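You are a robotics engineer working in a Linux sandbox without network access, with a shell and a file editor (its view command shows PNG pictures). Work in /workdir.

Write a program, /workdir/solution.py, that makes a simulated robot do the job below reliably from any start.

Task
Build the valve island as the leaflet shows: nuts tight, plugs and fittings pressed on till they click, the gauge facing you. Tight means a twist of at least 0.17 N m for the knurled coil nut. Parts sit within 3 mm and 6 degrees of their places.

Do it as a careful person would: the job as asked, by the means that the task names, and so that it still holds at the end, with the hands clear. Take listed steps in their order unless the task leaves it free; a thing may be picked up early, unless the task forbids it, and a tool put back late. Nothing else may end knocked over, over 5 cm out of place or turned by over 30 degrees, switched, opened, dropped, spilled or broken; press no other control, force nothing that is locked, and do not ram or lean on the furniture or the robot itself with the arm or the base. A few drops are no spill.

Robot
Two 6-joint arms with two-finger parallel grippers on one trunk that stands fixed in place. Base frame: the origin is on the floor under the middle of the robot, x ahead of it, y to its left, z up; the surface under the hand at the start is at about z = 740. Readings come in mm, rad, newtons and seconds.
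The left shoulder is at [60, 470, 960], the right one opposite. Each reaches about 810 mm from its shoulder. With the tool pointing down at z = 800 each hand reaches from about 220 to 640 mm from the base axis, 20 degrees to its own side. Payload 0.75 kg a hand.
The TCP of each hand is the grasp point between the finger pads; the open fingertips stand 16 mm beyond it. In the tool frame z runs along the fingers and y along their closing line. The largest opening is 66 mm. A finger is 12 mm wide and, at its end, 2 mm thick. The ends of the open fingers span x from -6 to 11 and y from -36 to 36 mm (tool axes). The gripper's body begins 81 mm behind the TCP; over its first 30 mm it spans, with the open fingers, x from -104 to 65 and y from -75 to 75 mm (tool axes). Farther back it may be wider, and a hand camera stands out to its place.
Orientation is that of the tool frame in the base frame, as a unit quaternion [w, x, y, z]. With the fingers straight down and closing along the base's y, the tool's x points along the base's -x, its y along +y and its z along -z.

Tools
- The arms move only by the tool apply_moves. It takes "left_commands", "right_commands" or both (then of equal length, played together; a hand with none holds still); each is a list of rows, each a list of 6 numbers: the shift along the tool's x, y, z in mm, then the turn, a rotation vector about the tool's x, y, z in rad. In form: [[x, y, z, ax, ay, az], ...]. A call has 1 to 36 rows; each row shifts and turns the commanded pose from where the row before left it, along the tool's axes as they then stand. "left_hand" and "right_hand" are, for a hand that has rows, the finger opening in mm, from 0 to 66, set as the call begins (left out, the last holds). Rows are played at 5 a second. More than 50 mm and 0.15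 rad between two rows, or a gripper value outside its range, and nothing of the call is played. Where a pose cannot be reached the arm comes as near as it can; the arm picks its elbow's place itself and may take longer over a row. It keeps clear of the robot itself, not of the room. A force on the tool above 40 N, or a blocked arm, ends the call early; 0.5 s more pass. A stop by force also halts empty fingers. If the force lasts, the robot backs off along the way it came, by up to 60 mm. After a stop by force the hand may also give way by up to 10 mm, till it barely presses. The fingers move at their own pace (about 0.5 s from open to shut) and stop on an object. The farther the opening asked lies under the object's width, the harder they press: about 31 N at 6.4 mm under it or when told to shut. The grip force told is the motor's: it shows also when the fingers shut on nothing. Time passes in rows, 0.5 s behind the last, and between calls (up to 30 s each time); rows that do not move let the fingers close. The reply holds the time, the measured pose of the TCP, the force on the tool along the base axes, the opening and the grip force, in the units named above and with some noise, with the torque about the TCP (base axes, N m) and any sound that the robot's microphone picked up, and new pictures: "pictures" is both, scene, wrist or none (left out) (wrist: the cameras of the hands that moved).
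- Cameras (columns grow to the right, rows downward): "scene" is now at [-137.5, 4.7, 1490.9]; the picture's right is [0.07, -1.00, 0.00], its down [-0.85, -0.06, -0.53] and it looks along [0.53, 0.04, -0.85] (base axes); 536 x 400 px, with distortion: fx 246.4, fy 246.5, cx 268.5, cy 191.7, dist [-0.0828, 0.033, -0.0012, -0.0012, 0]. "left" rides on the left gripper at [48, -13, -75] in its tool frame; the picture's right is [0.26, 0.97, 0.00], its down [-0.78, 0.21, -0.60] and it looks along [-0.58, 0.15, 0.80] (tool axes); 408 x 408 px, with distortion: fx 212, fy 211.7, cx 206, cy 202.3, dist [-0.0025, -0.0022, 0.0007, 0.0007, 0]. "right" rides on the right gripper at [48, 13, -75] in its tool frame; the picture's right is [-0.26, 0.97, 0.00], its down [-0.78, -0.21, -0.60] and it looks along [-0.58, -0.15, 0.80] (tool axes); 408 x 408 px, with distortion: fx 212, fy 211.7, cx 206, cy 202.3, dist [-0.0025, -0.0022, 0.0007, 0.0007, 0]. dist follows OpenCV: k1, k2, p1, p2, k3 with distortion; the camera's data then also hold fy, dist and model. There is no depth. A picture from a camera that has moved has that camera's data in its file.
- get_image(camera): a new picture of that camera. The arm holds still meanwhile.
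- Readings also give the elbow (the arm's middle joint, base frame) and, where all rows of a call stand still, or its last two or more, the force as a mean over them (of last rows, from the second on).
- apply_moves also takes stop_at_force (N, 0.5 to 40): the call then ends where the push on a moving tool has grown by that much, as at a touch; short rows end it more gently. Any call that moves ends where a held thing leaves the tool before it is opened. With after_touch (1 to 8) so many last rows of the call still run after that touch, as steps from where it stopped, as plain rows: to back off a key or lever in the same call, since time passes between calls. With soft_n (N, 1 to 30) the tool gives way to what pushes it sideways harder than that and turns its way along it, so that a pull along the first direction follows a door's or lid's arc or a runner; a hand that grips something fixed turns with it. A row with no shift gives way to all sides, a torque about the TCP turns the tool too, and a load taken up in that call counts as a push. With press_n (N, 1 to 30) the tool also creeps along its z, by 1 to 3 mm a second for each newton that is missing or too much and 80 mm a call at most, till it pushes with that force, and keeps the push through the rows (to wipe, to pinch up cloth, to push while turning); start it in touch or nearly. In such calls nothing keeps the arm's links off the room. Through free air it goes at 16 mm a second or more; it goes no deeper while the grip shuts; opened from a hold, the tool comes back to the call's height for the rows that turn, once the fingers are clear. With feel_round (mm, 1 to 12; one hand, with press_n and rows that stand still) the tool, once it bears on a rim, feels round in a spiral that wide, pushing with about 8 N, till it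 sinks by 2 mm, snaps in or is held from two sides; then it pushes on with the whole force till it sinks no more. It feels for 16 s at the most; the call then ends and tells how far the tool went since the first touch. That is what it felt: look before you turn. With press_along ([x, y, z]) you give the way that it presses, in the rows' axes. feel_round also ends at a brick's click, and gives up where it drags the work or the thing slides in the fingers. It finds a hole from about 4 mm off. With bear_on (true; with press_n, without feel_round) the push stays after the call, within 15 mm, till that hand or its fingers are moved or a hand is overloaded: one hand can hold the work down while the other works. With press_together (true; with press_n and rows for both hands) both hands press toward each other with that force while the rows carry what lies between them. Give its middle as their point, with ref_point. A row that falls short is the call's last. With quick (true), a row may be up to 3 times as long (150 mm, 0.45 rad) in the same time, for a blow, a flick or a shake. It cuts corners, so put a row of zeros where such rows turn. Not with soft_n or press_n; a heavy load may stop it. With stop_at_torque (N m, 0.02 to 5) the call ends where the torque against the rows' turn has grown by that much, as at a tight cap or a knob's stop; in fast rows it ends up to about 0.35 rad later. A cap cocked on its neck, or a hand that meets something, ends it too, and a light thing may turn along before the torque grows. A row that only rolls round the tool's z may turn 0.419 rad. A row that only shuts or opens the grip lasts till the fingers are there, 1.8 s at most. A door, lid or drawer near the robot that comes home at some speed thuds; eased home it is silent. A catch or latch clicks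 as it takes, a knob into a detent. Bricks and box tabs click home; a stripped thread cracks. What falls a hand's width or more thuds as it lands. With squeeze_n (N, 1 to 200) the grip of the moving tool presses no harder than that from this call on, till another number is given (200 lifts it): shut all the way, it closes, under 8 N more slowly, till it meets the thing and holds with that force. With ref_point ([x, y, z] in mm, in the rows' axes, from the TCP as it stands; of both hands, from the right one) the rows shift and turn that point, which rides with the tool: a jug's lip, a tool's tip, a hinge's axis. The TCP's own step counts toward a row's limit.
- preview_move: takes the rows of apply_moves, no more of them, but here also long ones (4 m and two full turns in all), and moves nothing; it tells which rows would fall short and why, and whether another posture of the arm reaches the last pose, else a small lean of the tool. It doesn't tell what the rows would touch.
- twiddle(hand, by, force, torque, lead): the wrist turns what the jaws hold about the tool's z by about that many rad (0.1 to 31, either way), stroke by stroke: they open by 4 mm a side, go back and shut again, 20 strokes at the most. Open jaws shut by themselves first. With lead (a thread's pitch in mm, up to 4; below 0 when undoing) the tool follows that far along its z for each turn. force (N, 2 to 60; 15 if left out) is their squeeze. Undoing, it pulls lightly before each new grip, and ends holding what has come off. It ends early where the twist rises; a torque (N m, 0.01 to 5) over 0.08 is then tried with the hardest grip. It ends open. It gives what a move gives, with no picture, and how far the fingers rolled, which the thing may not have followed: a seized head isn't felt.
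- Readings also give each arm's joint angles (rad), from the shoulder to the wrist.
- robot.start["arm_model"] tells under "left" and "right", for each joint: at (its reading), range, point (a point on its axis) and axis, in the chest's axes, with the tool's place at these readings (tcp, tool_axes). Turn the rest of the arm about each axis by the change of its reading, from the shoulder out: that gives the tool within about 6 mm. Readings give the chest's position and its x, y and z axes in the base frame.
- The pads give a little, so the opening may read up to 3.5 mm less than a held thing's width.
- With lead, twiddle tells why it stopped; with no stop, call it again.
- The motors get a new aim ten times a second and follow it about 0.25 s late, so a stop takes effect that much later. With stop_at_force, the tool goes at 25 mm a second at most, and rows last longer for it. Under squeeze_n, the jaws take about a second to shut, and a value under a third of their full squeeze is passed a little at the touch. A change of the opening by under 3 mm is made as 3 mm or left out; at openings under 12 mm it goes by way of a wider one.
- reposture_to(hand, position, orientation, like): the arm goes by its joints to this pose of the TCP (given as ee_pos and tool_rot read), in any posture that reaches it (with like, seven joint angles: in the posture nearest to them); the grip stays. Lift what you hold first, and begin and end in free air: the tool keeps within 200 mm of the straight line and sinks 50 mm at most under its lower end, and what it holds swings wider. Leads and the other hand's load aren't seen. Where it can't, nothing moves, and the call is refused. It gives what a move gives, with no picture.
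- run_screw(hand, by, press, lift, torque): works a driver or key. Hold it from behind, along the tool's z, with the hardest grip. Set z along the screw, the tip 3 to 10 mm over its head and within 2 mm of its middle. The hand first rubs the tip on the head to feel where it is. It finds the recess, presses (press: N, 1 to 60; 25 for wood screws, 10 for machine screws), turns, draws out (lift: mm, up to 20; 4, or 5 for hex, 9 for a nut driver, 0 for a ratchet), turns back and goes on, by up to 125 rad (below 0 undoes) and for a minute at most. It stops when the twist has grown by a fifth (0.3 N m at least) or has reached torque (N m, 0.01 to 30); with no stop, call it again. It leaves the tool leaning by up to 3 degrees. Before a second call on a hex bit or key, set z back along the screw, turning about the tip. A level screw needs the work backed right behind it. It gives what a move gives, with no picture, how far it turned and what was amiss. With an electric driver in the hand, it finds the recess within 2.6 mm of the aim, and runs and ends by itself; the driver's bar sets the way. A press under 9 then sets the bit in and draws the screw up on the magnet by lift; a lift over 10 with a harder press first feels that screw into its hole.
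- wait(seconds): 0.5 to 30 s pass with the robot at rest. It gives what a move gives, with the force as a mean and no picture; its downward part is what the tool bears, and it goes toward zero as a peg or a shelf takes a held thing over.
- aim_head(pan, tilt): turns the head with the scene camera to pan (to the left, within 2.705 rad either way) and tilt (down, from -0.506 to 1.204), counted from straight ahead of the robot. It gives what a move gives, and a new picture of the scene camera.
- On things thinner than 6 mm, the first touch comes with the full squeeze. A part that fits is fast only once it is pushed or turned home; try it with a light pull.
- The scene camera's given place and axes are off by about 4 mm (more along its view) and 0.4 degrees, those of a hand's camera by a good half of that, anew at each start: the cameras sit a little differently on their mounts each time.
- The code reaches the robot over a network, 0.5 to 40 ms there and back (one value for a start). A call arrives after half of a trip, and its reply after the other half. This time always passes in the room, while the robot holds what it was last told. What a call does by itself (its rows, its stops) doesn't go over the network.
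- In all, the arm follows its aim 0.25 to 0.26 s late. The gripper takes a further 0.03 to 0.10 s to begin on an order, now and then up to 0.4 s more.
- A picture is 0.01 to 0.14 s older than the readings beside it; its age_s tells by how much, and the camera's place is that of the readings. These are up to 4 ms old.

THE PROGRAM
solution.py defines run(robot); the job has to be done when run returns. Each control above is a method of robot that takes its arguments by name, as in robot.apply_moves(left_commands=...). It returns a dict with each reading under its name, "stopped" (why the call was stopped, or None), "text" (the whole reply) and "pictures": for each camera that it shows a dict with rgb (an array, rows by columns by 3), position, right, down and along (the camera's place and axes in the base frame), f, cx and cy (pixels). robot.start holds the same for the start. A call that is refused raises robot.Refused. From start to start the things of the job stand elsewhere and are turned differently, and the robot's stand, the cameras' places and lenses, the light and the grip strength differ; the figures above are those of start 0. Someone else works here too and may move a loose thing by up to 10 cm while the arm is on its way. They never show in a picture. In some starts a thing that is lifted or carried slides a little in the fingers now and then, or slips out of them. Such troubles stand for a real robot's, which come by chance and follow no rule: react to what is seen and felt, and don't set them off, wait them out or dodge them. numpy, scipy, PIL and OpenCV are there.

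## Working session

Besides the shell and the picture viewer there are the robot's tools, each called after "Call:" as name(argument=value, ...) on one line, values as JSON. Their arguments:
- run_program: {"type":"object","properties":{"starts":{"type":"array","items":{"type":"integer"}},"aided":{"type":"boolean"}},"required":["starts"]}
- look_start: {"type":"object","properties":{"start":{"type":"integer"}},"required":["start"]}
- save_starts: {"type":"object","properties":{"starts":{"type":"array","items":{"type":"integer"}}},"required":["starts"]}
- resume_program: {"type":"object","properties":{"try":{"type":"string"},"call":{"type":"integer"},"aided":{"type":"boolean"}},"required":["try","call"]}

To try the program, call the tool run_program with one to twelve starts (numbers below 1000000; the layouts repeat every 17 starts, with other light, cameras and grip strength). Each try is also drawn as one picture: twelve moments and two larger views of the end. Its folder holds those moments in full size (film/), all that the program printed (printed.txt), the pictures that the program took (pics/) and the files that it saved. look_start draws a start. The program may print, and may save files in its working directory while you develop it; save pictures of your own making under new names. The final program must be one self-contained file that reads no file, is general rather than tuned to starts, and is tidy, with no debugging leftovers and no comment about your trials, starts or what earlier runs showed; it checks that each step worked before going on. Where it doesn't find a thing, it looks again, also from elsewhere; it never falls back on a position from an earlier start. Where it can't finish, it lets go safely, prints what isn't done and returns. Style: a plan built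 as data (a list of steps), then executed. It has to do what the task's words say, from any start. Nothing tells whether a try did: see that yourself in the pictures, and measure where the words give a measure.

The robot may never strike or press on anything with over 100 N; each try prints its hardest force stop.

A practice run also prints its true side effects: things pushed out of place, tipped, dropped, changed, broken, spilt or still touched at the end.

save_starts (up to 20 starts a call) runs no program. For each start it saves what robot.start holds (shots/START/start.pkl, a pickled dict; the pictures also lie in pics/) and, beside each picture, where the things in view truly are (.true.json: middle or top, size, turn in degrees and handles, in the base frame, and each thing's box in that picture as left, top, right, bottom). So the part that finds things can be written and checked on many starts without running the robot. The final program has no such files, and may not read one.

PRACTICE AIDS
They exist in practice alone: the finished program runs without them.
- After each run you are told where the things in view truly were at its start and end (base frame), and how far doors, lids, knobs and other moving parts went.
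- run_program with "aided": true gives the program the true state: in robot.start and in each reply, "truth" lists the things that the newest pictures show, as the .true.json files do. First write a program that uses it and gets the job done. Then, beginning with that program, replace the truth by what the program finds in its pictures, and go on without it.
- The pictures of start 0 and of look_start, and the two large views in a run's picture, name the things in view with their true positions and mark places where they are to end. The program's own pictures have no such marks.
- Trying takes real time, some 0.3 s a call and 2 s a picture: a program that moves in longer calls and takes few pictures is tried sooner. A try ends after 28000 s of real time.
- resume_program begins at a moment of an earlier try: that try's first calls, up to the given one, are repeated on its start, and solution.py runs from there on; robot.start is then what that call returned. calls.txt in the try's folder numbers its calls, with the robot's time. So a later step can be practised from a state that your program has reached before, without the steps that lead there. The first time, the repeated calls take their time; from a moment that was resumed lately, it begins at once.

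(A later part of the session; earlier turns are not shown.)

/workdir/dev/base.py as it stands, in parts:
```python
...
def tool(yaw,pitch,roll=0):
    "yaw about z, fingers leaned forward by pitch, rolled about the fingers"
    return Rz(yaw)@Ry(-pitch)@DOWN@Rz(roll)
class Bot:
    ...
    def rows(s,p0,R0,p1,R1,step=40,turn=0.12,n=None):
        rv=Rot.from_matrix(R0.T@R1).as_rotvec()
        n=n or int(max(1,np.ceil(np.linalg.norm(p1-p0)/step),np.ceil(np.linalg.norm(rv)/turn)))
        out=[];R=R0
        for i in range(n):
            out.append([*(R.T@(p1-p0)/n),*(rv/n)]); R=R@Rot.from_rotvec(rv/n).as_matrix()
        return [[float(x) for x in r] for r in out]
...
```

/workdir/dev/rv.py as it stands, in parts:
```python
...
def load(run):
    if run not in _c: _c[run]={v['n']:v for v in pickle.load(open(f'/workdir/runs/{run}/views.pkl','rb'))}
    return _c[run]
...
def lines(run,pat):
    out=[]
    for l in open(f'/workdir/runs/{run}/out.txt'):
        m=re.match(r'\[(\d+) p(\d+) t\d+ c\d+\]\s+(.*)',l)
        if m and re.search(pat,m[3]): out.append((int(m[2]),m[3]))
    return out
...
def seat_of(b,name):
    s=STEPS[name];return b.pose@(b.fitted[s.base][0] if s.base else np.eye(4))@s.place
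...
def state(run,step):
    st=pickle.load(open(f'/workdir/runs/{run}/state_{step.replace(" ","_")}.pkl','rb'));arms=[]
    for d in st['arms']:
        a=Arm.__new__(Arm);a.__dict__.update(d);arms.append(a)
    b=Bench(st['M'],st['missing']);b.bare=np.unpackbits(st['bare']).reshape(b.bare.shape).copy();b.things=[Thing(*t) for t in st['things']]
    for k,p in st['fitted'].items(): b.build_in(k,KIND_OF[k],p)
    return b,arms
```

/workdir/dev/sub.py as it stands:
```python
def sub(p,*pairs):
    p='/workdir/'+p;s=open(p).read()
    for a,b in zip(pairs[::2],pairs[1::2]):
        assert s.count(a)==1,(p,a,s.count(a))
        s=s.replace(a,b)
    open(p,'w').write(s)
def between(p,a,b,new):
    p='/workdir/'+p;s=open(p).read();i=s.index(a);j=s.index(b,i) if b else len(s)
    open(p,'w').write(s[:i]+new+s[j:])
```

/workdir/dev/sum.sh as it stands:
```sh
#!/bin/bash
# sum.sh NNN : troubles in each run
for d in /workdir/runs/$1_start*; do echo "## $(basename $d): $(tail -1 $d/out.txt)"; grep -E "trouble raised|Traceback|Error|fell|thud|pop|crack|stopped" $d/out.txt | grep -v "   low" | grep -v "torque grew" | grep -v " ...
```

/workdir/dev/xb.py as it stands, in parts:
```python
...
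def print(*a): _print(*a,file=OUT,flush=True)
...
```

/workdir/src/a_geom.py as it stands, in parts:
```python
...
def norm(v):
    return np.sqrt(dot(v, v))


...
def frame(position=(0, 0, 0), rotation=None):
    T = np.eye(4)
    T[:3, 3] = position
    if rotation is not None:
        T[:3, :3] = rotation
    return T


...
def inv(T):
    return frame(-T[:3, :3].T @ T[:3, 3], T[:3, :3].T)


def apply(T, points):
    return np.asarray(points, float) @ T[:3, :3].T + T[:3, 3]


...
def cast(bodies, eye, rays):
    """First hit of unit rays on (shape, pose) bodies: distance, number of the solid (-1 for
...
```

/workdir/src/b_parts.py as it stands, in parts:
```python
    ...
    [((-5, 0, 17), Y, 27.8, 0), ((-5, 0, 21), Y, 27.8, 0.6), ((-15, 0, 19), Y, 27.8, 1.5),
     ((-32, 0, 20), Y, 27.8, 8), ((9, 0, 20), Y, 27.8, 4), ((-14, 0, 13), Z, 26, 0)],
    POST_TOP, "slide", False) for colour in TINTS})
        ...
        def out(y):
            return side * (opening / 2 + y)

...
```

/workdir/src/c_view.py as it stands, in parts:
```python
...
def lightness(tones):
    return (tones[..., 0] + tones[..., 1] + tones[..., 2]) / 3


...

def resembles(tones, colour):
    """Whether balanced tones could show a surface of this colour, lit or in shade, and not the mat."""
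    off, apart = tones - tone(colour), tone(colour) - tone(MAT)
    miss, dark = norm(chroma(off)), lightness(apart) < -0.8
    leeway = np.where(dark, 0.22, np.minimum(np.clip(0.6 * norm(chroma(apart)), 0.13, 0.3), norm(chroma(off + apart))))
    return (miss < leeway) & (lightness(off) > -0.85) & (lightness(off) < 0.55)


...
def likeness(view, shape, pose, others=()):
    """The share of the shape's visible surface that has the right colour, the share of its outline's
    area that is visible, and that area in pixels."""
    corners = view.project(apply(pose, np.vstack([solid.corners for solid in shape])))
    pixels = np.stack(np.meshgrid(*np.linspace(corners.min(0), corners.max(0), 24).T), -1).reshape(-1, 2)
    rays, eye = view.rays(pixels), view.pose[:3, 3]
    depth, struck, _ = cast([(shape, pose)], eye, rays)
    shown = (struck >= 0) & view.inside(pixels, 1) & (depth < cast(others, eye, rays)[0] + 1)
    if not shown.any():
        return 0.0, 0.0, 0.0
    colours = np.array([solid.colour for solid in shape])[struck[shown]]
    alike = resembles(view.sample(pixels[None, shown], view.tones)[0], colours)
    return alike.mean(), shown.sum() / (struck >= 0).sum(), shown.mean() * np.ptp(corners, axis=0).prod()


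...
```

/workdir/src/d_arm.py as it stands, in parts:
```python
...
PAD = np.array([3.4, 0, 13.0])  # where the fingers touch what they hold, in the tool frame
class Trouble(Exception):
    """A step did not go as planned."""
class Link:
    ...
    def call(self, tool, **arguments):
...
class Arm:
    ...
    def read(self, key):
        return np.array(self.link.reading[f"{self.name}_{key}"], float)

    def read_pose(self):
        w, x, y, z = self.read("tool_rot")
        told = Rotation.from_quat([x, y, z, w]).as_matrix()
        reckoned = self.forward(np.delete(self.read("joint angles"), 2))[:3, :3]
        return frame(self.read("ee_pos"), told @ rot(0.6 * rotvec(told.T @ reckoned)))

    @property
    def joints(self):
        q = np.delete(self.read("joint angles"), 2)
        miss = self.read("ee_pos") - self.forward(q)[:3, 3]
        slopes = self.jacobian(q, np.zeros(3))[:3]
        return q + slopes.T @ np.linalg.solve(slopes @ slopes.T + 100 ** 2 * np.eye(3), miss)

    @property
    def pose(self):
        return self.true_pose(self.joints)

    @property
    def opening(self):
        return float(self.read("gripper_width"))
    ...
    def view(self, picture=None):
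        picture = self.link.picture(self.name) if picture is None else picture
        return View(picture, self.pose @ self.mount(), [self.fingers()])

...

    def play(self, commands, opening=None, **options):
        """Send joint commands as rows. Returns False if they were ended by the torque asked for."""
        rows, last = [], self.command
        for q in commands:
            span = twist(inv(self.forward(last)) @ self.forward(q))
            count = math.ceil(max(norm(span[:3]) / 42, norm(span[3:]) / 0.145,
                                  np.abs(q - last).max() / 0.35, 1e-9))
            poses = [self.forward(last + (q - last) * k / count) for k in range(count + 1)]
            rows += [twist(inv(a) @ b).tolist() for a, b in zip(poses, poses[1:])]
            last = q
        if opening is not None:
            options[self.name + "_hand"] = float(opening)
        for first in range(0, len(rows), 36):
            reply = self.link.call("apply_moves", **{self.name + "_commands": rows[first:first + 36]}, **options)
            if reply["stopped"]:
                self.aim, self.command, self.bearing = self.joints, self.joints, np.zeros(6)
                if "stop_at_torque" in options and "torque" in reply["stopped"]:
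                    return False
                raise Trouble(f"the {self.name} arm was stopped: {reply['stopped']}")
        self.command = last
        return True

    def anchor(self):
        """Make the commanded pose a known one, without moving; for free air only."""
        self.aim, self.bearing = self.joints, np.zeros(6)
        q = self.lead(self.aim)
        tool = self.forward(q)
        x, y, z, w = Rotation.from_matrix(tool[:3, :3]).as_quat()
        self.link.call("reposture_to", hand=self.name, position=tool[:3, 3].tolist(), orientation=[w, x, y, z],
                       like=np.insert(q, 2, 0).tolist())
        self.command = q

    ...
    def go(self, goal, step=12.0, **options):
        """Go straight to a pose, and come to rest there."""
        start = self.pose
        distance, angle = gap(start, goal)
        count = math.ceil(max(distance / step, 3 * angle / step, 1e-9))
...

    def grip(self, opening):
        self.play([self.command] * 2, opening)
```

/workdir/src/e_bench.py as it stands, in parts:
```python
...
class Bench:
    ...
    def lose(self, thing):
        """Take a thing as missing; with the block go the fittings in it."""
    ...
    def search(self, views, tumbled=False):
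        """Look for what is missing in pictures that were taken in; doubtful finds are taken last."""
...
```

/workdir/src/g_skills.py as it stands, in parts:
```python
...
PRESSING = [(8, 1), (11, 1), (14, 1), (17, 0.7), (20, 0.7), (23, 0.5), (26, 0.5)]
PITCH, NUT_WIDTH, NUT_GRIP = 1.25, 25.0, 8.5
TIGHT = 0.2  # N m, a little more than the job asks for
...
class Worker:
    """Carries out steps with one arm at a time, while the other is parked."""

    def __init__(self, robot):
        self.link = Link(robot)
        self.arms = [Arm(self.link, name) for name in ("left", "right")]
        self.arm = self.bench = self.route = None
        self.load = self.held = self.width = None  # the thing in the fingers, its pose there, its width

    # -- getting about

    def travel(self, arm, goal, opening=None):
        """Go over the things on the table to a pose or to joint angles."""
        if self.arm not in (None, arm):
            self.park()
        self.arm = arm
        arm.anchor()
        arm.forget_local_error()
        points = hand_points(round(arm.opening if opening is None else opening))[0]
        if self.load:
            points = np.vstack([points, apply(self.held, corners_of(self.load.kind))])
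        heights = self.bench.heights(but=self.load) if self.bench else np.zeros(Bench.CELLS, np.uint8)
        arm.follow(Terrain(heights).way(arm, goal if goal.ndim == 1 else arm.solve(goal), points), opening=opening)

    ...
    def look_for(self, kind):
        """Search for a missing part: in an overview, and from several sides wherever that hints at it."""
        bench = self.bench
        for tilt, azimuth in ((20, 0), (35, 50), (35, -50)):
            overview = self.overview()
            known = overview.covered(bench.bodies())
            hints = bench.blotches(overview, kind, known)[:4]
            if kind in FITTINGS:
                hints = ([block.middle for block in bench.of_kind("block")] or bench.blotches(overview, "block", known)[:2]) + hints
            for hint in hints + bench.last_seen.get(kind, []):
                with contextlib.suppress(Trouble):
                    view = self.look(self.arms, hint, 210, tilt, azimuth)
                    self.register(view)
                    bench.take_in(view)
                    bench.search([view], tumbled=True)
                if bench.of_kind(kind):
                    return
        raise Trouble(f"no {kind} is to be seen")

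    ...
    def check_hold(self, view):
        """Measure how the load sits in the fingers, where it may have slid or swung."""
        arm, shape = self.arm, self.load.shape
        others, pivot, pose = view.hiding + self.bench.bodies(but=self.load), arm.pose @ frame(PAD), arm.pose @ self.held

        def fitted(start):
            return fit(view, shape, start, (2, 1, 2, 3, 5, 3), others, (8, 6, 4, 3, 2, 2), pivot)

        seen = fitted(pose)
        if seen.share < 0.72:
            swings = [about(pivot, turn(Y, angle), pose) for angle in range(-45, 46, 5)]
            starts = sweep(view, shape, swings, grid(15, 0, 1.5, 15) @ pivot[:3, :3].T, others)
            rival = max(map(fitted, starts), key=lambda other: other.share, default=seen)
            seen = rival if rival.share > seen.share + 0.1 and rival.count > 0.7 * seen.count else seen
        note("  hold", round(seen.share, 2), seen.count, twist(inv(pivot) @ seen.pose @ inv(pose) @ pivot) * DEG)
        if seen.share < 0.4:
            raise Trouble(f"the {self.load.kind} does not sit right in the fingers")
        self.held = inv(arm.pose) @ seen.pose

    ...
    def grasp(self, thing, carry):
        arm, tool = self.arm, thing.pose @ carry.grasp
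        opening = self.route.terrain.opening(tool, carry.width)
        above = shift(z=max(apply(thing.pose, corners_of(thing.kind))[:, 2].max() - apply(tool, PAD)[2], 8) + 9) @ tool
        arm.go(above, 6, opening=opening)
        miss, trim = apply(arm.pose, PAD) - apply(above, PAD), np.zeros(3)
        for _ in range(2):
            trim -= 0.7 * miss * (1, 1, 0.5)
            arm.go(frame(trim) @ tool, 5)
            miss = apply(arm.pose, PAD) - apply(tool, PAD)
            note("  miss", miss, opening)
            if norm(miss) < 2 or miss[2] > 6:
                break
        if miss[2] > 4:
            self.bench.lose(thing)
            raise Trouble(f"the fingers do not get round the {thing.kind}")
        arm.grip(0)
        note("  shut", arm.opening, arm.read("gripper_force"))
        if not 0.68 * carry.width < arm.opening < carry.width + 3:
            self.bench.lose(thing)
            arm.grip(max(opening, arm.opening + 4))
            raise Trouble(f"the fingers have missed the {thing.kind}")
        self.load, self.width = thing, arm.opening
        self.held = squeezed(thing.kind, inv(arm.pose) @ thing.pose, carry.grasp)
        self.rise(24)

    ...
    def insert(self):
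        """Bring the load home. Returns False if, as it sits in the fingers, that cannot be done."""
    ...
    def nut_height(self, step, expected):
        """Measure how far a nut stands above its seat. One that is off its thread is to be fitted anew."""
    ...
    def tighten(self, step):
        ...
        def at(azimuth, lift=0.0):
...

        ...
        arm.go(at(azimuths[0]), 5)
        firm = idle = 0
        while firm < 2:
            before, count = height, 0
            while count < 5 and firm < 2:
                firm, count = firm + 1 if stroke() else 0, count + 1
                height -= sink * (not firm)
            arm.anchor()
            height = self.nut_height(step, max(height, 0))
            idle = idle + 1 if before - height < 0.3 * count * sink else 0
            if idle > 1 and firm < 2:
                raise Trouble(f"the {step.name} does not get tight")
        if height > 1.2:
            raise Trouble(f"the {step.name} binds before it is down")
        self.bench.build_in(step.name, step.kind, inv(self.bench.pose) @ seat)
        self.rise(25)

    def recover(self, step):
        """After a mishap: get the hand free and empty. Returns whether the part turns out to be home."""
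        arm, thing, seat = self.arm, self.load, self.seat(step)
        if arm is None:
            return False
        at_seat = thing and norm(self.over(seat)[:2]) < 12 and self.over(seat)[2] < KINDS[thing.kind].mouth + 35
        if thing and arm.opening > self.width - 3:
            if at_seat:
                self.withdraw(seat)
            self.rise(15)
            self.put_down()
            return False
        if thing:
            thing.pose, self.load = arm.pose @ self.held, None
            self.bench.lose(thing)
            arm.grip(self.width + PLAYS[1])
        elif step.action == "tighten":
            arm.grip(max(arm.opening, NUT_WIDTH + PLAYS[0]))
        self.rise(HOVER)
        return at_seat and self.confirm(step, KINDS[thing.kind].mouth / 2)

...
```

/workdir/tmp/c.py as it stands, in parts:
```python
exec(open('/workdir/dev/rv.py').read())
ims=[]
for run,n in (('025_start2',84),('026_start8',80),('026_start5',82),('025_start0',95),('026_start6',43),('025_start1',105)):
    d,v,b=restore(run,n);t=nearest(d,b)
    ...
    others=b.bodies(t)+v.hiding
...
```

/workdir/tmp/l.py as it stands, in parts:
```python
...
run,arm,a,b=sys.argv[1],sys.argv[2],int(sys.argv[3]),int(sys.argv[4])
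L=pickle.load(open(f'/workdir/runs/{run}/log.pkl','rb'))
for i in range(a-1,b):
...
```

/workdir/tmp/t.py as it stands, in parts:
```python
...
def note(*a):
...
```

View /workdir/tmp/o.png

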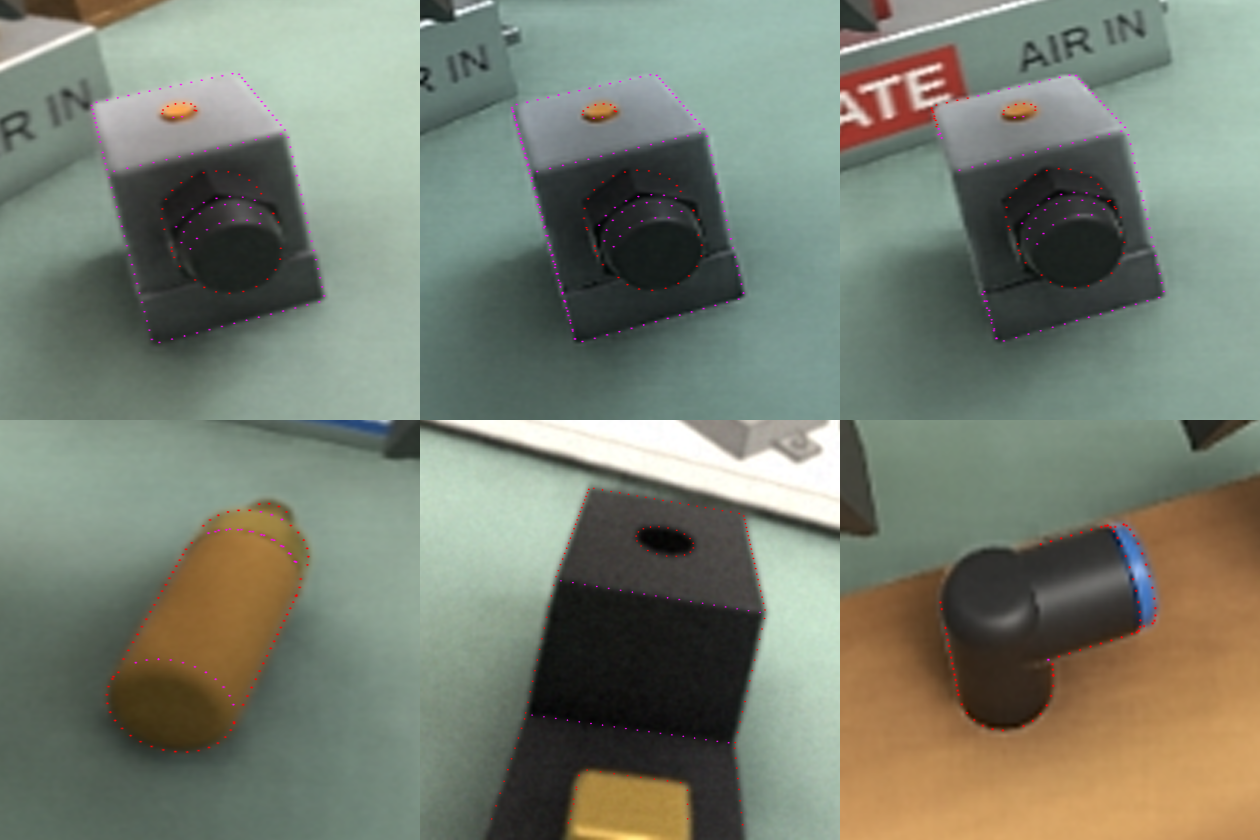

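```bash
cd /workdir && cat > tmp/n.py <<'E'
exec(open('/workdir/dev/rv.py').read())
class L: pass
for run in ('025_start2','026_start10','026_start9','026_start6','025_start0'):
  LOG=pickle.load(open(f'/workdir/runs/{run}/log.pkl','rb'))
  for col,nxt in (('blue','fit green nut'),('green','fit red nut'),('red','fit blue plug')):
    b,arms=state(run,nxt);seat=seat_of(b,col+' nut')
    txt=open(f'/workdir/runs/{run}/out.txt').read();txt=txt[txt.index(f'===== tighten {col}'):txt.index('===== '+nxt)]
    arm=next(a for a in arms if a.name==re.search(r'\] tighten (\w+)',txt)[1]);arm.link=L();out=[]
    for m in re.finditer(r'\[(\d+) p.*?(stroke (\S+)|raised: the fingers)',txt):
        arm.link.reading=LOG[int(m[1])-3][2] if m[3] else LOG[int(m[1])-2][2]
        if arm.name+'_ee_pos' not in arm.link.reading: arm.link.reading=LOG[int(m[1])-4][2]
        p=apply(inv(seat)@arm.pose,PAD)
        h=max(float(m[3]),0) if m[3] else h
        out.append(('%.1f'%(p[2]-h-8.5))+('' if m[3] else '!'))
    print(run,col,arm.name,re.search(r'\] tighten \w+ (.*)',txt)[1][:18],p[:2],' '.join(out))
E
python tmp/n.py
```

```text
025_start2 blue left [ -2. -78.] 130.0 [-1.35 -1.8 ] -6.3 -0.9 -1.3 -1.9 -1.7 -1.3 -0.9 -1.0 -0.7 -0.4 0.5 -0.8 -2.3 -1.7 -0.7 0.1 -2.3 -1.8 -1.9 -1.3 -1.9 -1.9 -2.0 -1.6 -1.5 -0.1 -0.4 -1.4 -0.6
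025_start2 green right [86. -6.] 136.0 [ 0.41 -0.88] -0.9 -3.2 -3.0 -2.6 -1.2 -2.1 -2.1 -2.6 -2.5 -2.0 -6.6 -2.6 -2.0 -1.5 -1.6 -2.1 -1.3 -2.4 -2.5 -2.5 -6.6! -0.7 -2.1 -1.8 -3.2! -0.2 -1.9
025_start2 red right [ 86. -14.] 148.0 [-0.02 -2.37] -0.8 -1.6 -2.3 -1.5 -2.2 -1.8 -1.7 -1.9 -1.6 -2.5 -1.4 -2.3 -3.3 -2.4 -1.9 -2.0 -1.7 -1.0 -1.1 -0.6 0.5 -2.2 -1.9
026_start10 blue left [ -2. -78.] 130.0 [-1.48 -1.67] -0.4 -3.7 -2.3 -0.9 -2.2 -1.9 -2.5 -1.7 -3.7 -2.5 -1.1 -2.8 -2.0 -1.8 -1.1 -1.6 -2.3 -3.0 -3.1 -1.3 -3.3 -1.2 -1.0 -1.7 -1.7 -5.0! -1.3 -0.7 -1.4 -2.5
026_start10 green right [ 90. -10.] 133.0 [ 0.68 -2.02] -2.8 -1.6 -0.6 -1.1 -0.4 -1.1 -1.6 -0.7 -0.8 -0.7 1.9 -1.1 -0.8 -1.4 -2.4 -3.6 -2.1 -1.2 -0.3 -1.0 -3.8! -0.8 -1.5
026_start10 red right [ 86. -14.] 148.0 [-0.9  -0.92] -0.6 -2.6 -0.7 -2.0 -1.7 -2.9 -1.2 -1.4 -1.2 -0.3 -0.0 -1.1 -1.2 -0.8 -1.3 0.7 0.3 -0.8 -0.6 0.5 2.5 -1.1 -1.3
026_start9 blue left [ -2. -78.] 133.0 [-1.67 -1.15] -2.1 -0.8 -1.4 -1.4 -1.3 0.5 -0.7 -0.7 -0.9 -1.0 -4.2 -0.4 -1.4 -0.7 -2.1 -2.8 -1.1 -1.1 -1.2 -2.1 -0.5 -0.6 -1.3 -1.2 -1.5 -3.0! -2.2 -1.1 -0.7 -1.3 -1.3
026_start9 green right [ 90. -10.] 136.0 [-0.47 -0.22] -2.5 -1.4 -1.2 -2.2 -2.3 1.1 -2.0 -1.2 -1.4 -0.8 0.4 -2.5 -2.6 -2.7 -3.0 -7.6! -1.2 -2.3 -2.5 -2.9 -2.4 -0.6 -2.3 -1.8
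026_start9 red right [ 86. -14.] 148.0 [-1.13 -0.54] -0.9 -1.5 -1.4 -1.6 -1.7 -0.7 -2.2 -1.9 -1.1 -0.9 -0.9 -1.5 -1.9 -1.8 -1.3 -0.7 -1.0 -1.4 -1.1 -1.6 -4.7! -1.5 -1.8 -1.9
026_start6 blue left [ -2. -78.] 130.0 [-1.68 -1.82] -4.9 -1.0 -1.3 -0.8 -1.1 -0.1 -0.8 -1.7 -1.5 -1.1 -4.6 -1.2 -1.7 -1.7 -1.7 -4.6 -1.4 -0.5 -1.1 -1.5 -0.8 -2.2 -1.6 -1.9 -2.0 -1.0 -2.0 -1.1 -1.4 -0.9
026_start6 green right [86. -6.] 139.0 [-1.14  0.22] -0.1 -1.1 -1.2 -0.1 -0.8 -2.7 -0.6 -0.3 -1.2 -0.4 -1.9 -0.6 -0.7 -0.2 0.4 1.7 -1.5 -0.3 -1.0 -0.2 -0.2 -1.2 -0.4 -0.9 -2.0
026_start6 red right [ 86. -14.] 148.0 [-0.2  -1.36] -0.6 -1.2 -0.4 -0.4 -0.4 0.5 0.3 -0.0 -0.8 0.5 1.0 -0.1 -1.1 -0.5 -0.8 -0.0 -0.7 -0.2 -0.4 -0.2 0.1 -0.3 -0.7
025_start0 blue left [ -2. -78.] 130.0 [-2.06 -0.81] 0.1 -1.7 -1.7 -2.0 -1.8 0.7 -1.6 -1.7 -1.3 -1.7 1.3 -1.4 -1.1 -2.1 -1.1 -2.9 -1.4 -0.0 -0.5 0.2 1.7 -1.8 -1.6 -1.7 -0.9 -2.1 -1.8 -1.2 -1.0 -1.8
025_start0 green right [86. -6.] 136.0 [ 0.77 -1.26] -1.9 -0.8 -1.7 -1.7 -2.4 -0.6 -1.0 -1.4 -1.6 -2.1 -0.4 -0.9 -1.3 -1.0 -2.0 -4.6 -1.3 -1.5 -1.8 -0.8 -0.8 -0.6 -0.6 -0.9 -1.4
025_start0 red right [ 86. -14.] 145.0 [ 0.39 -0.39] -1.8 -0.4 0.0 -1.2 -1.1 1.0 -0.1 -1.1 -0.5 -0.9 -0.4 -1.2 -0.3 -1.0 -1.0 -0.5 -0.4 -1.0 -1.2 -1.5 -0.9 -0.6 -0.5
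```

```bash
cd /workdir && cat > tmp/e.py <<'E'
exec(open('/workdir/dev/sub.py').read())
sub('src/c_view.py',
'''def resembles(tones, colour):
    """Whether balanced tones could show a surface of this colour, lit or in shade, and not the mat."""
''','''def resembles(tones, colour, facing=Z):
    """Whether balanced tones could show a surface of this colour, lit or in shade, and not the mat."""
''',
'''    return (miss < leeway) & (lightness(off) > -0.85) & (lightness(off) < 0.55)
''','''    darkest = -1.35 + 0.5 * np.clip(facing[..., 2], 0, 1)
    return (miss < leeway) & (lightness(off) > darkest) & (lightness(off) < 0.55)
''',
'''    depth, struck, _ = cast([(shape, pose)], eye, rays)
''','''    depth, struck, facing = cast([(shape, pose)], eye, rays)
''',
'''view.tones)[0], colours)''','''view.tones)[0], colours, facing[shown])''')
sub('src/b_parts.py','((-32, 0, 20), Y, 27.8, 8)','((-32, 0, 20), Y, 27.8, 13)')
sub('src/d_arm.py',
'''            reply = self.link.call("apply_moves", **{self.name + "_commands": rows[first:first + 36]}, **options)
            if reply["stopped"]:
                self.aim, self.command, self.bearing = self.joints, self.joints, np.zeros(6)
                if "stop_at_torque" in options and "torque" in reply["stopped"]:
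                    return False
                raise Trouble(f"the {self.name} arm was stopped: {reply['stopped']}")
        self.command = last
        return True
''','''            if not self.move("apply_moves", **{self.name + "_commands": rows[first:first + 36]}, **options):
                return False
        self.command = last
        return True
''',
'''    def play(self, commands''','''    def move(self, tool, **arguments):
        """Make a call that moves the arm. Returns False if it was ended by the torque asked for."""
        stopped = self.link.call(tool, **arguments)["stopped"]
        if stopped:
            self.aim, self.command, self.bearing = self.joints, self.joints, np.zeros(6)
            if "stop_at_torque" not in arguments or "torque" not in stopped:
                raise Trouble(f"the {self.name} arm was {stopped}")
        return not stopped

    def play(self, commands''',
'''"""Send joint commands as rows. Returns False if they were ended by the torque asked for."""''','''"""Send joint commands as rows."""''',
'''        self.link.call("reposture_to", hand=self.name, position=tool[:3, 3].tolist(), orientation=[w, x, y, z],
                       like=np.insert(q, 2, 0).tolist())
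''','''        self.move("reposture_to", hand=self.name, position=tool[:3, 3].tolist(), orientation=[w, x, y, z],
                  like=np.insert(q, 2, 0).tolist())
''',
'''    def grip(self, opening):
''','''    def miss(self, goal):
        return apply(self.pose, PAD) - apply(goal, PAD)

    def close_in(self, goal, miss):
        """Go a short way to a pose, making up for the miss that the soft joints have shown."""
        trim = np.zeros(3)
        for _ in range(2):
            trim -= 0.7 * miss * (1, 1, 0.5)
            self.go(frame(trim) @ goal, 5)
            miss = self.miss(goal)
            note("  miss", miss)
            if norm(miss) < 2 or miss[2] > 6:
                break

    def grip(self, opening):
''')
between('src/g_skills.py','''        miss, trim = apply(arm.pose, PAD)''','''            self.bench.lose(thing)
            raise Trouble(f"the fingers do not get''','''        arm.close_in(tool, arm.miss(above))
        if arm.miss(tool)[2] > 4:
''')
sub('src/g_skills.py',
'1.25, 25.0, 8.5','1.25, 25.0, 10.0',
'''            arm.grip(0)
            if not NUT_WIDTH''','''            if norm(miss := arm.miss(at(azimuths[0]))) > 3.2:
                arm.close_in(at(azimuths[0]), miss / 2)
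            note("   at", arm.miss(at(azimuths[0])))
            arm.grip(0)
            if not NUT_WIDTH''',
'''            arm.anchor()
            height = self.nut_height(step, max''','''            height = self.nut_height(step, max''',
'''        with contextlib.suppress(Trouble):
            self.check_hold(arm.view())
''','''        with contextlib.suppress(Trouble):
            self.check_hold(arm.view())
        if not self.holding:
            raise Trouble(f"the {thing.kind} has slipped out")
''',
'''        if thing and arm.opening > self.width - 3:
''','''        if self.holding:
''',
'''    # -- getting about
''','''    @property
    def holding(self):
        return self.load is not None and self.arm.opening > self.width - 3

    # -- getting about
''',
'''        if seen.share < 0.4:
''','''        if seen.share < 0.4 or not self.holding:
''')
sub('dev/sum.sh','raised: the .* arm was stopped','raised: the .* arm was stopp')
E
python tmp/e.py && python dev/build.py && cat tmp/t.py tmp/a.py && python tmp/c.py | grep match
```

```text
exec(open('/workdir/dev/sv.py').read())
LOUD=len(sys.argv)>1
def note(*a):
    if LOUD: print(*a)
V=pickle.load(open('tmp/views.pkl','rb'))
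for s in ([int(a) for a in sys.argv[1:]] or range(9)):
    t0=time.time();sc=View(V[s][0]);b=Bench.find_manifold(sc);t1=time.time()
    print(s,b is not None and (b[:3,3],round(heading(b),1)),round(t1-t0,1))
    sc.pose=M@inv(b)@sc.pose
    b=Bench(M,['block','elbow','gauge']+['silencer']*2+['coil','nut','plug']*3+[c+' valve' for c in TINTS])
    S=[View(p,pose,[(finger_shape(op),tool)]) for p,pose,op,tool in V[s][1]]+[sc]
    for v in S: b.take_in(v)
    t2=time.time()
    b.search([S[i] for i in (3,8,4,9,2,7,0,5,10)])
    tr=truth(s);out=[]
    for t in b.things:
        c=[p for k,p in tr if k==t.kind]
        if not c: continue
        p=min(c,key=lambda p:gap(p,t.pose)[0]);d,a=gap(p,t.pose)
        if t.kind in('nut','silencer'): a=0
        if d>2.5 or a>4: out.append((t.kind,round(d,1),round(a)))
    print('   missing',b.missing,'off',out,round(t2-t1,1),round(time.time()-t2,1))
    H=b.heights();cv2.imwrite(f'tmp/h{s}.png',np.clip((H[::-2,::-2]*2.+50*(H[::-2,::-2]>0)),0,255).astype('u1'))
    pickle.dump((b.bare,[(t.kind,t.pose) for t in b.things]),open(f'tmp/bench{s}.pkl','wb'))
exec(open('/workdir/dev/rv.py').read())
QUIET[0]=True
run=sys.argv[1];s=int(run.split('start')[1]);bad=0;tot=0;ims=[];mer={}
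for n,d in load(run).items():
    d,v,b=restore(run,n)
    if d['load'] or n<=1: continue
    rev=n in [k for k,l in lines(run,'^miss')]
    if not rev and n>11: continue
    if n<=11:
        if reg(v,b).share<.55: continue
        v.hiding=[(v.hiding[0][0],v.pose@inv(d['pose'])@d['tool'])]
        b.things=[Thing(k,d['M']@inv(M)@p) for k,p in truth(s)];b.take_in(v);ts=b.things
    else: ts=[nearest(d,b)]
    for t in ts:
        c=[d['M']@inv(M)@p for k,p in truth(s) if k==t.kind];p=min(c,key=lambda p:gap(p,t.pose)[0])
        if gap(p,t.pose)[0]>8 or t.kind in('block',): continue
        al,sh,area=likeness(v,t.shape,p,b.bodies(t)+v.hiding)
        if sh<.6: continue
        f,m=b.match(v,t.kind,t.spun(90 if t.kind=='plug' else 0),grid(8,8,1.5),but=t);tot+=1
        a=0 if KINDS[t.kind].round else gap(f.pose,p)[1];mer.setdefault((t.kind,rev),[]).append(m)
        if a>15 and m>.5:
            print(run,n,t.kind,'rev',rev,'angle',round(a),'merit',round(m,2),'area',round(area));bad+=1
            im=overlay(v,[f.body],v.hiding,s=8,crop=12,label=f'{n}');ims.append(cv2.resize(im,None,fx=300/max(im.shape),fy=300/max(im.shape)))
print(bad,tot,{k:(round(min(x),2),round(np.median(x),2)) for k,x in sorted(mer.items()) if k[1]})
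if ims: cv2.imwrite(f'tmp/a{s}.png',sheet(ims,6))
  match plug 0.66 (array([ 484.56, -155.66,  738.78]), -36, 0)
  match plug 0.7 (array([ 459.01, -148.08,  739.59]), -27, 0)
  match plug 0.7 (array([ 487.81, -113.19,  740.65]), -11, 0)
  match silencer 0.69 (array([482.3 ,   2.61, 748.1 ]), -180, 90)
  match coil 0.77 (array([683.83, 101.61, 738.69]), 5, 0)
  match elbow 0.79 (array([ 648.79, -244.95,  746.39]), 21, 0)
```

```bash
cd /workdir && python tmp/t.py 2>&1 | grep missing; for r in 025_start2 026_start8 026_start5; do python tmp/a.py $r; done
```

```text
   missing [] off [] 0.4 6.0
   missing [] off [] 0.4 7.5
   missing [] off [('coil', np.float64(3.6), 2)] 0.5 10.9
   missing [] off [] 0.4 6.7
   missing [] off [] 0.4 7.7
   missing [] off [] 0.4 6.1
   missing [] off [('nut', np.float64(2.7), 0)] 0.4 7.7
   missing [] off [] 0.4 4.5
   missing [] off [] 0.4 6.1
025_start2 2 plug rev False angle 180 merit 0.85 area 1068
1 57 {('blue valve', True): (np.float64(1.0), np.float64(1.0)), ('coil', True): (np.float64(0.96), np.float64(0.96)), ('elbow', True): (np.float64(0.83), np.float64(0.83)), ('gauge', True): (np.float64(0.91), np.float64(0.91)), ('nut', True): (np.float64(0.98), np.float64(1.0)), ('plug', True): (np.float64(0.64), np.float64(0.8)), ('red valve', True): (np.float64(0.98), np.float64(0.98)), ('silencer', True): (np.float64(0.97), np.float64(0.98))}
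0 59 {('blue valve', True): (np.float64(0.99), np.float64(0.99)), ('coil', True): (np.float64(0.96), np.float64(0.97)), ('elbow', True): (np.float64(0.83), np.float64(0.83)), ('gauge', True): (np.float64(0.97), np.float64(0.97)), ('green valve', True): (np.float64(0.96), np.float64(0.96)), ('nut', True): (np.float64(0.97), np.float64(0.98)), ('plug', True): (np.float64(0.74), np.float64(0.86)), ('red valve', True): (np.float64(1.0), np.float64(1.0)), ('silencer', True): (np.float64(0.7), np.float64(0.82))}
0 62 {('blue valve', True): (np.float64(0.99), np.float64(0.99)), ('coil', True): (np.float64(0.8), np.float64(0.84)), ('elbow', True): (np.float64(0.97), np.float64(0.97)), ('gauge', True): (np.float64(0.82), np.float64(0.82)), ('green valve', True): (np.float64(1.0), np.float64(1.0)), ('nut', True): (np.float64(0.93), np.float64(0.97)), ('plug', True): (np.float64(0.75), np.float64(0.78)), ('red valve', True): (np.float64(1.0), np.float64(1.0)), ('silencer', True): (np.float64(0.93), np.float64(0.94))}
```

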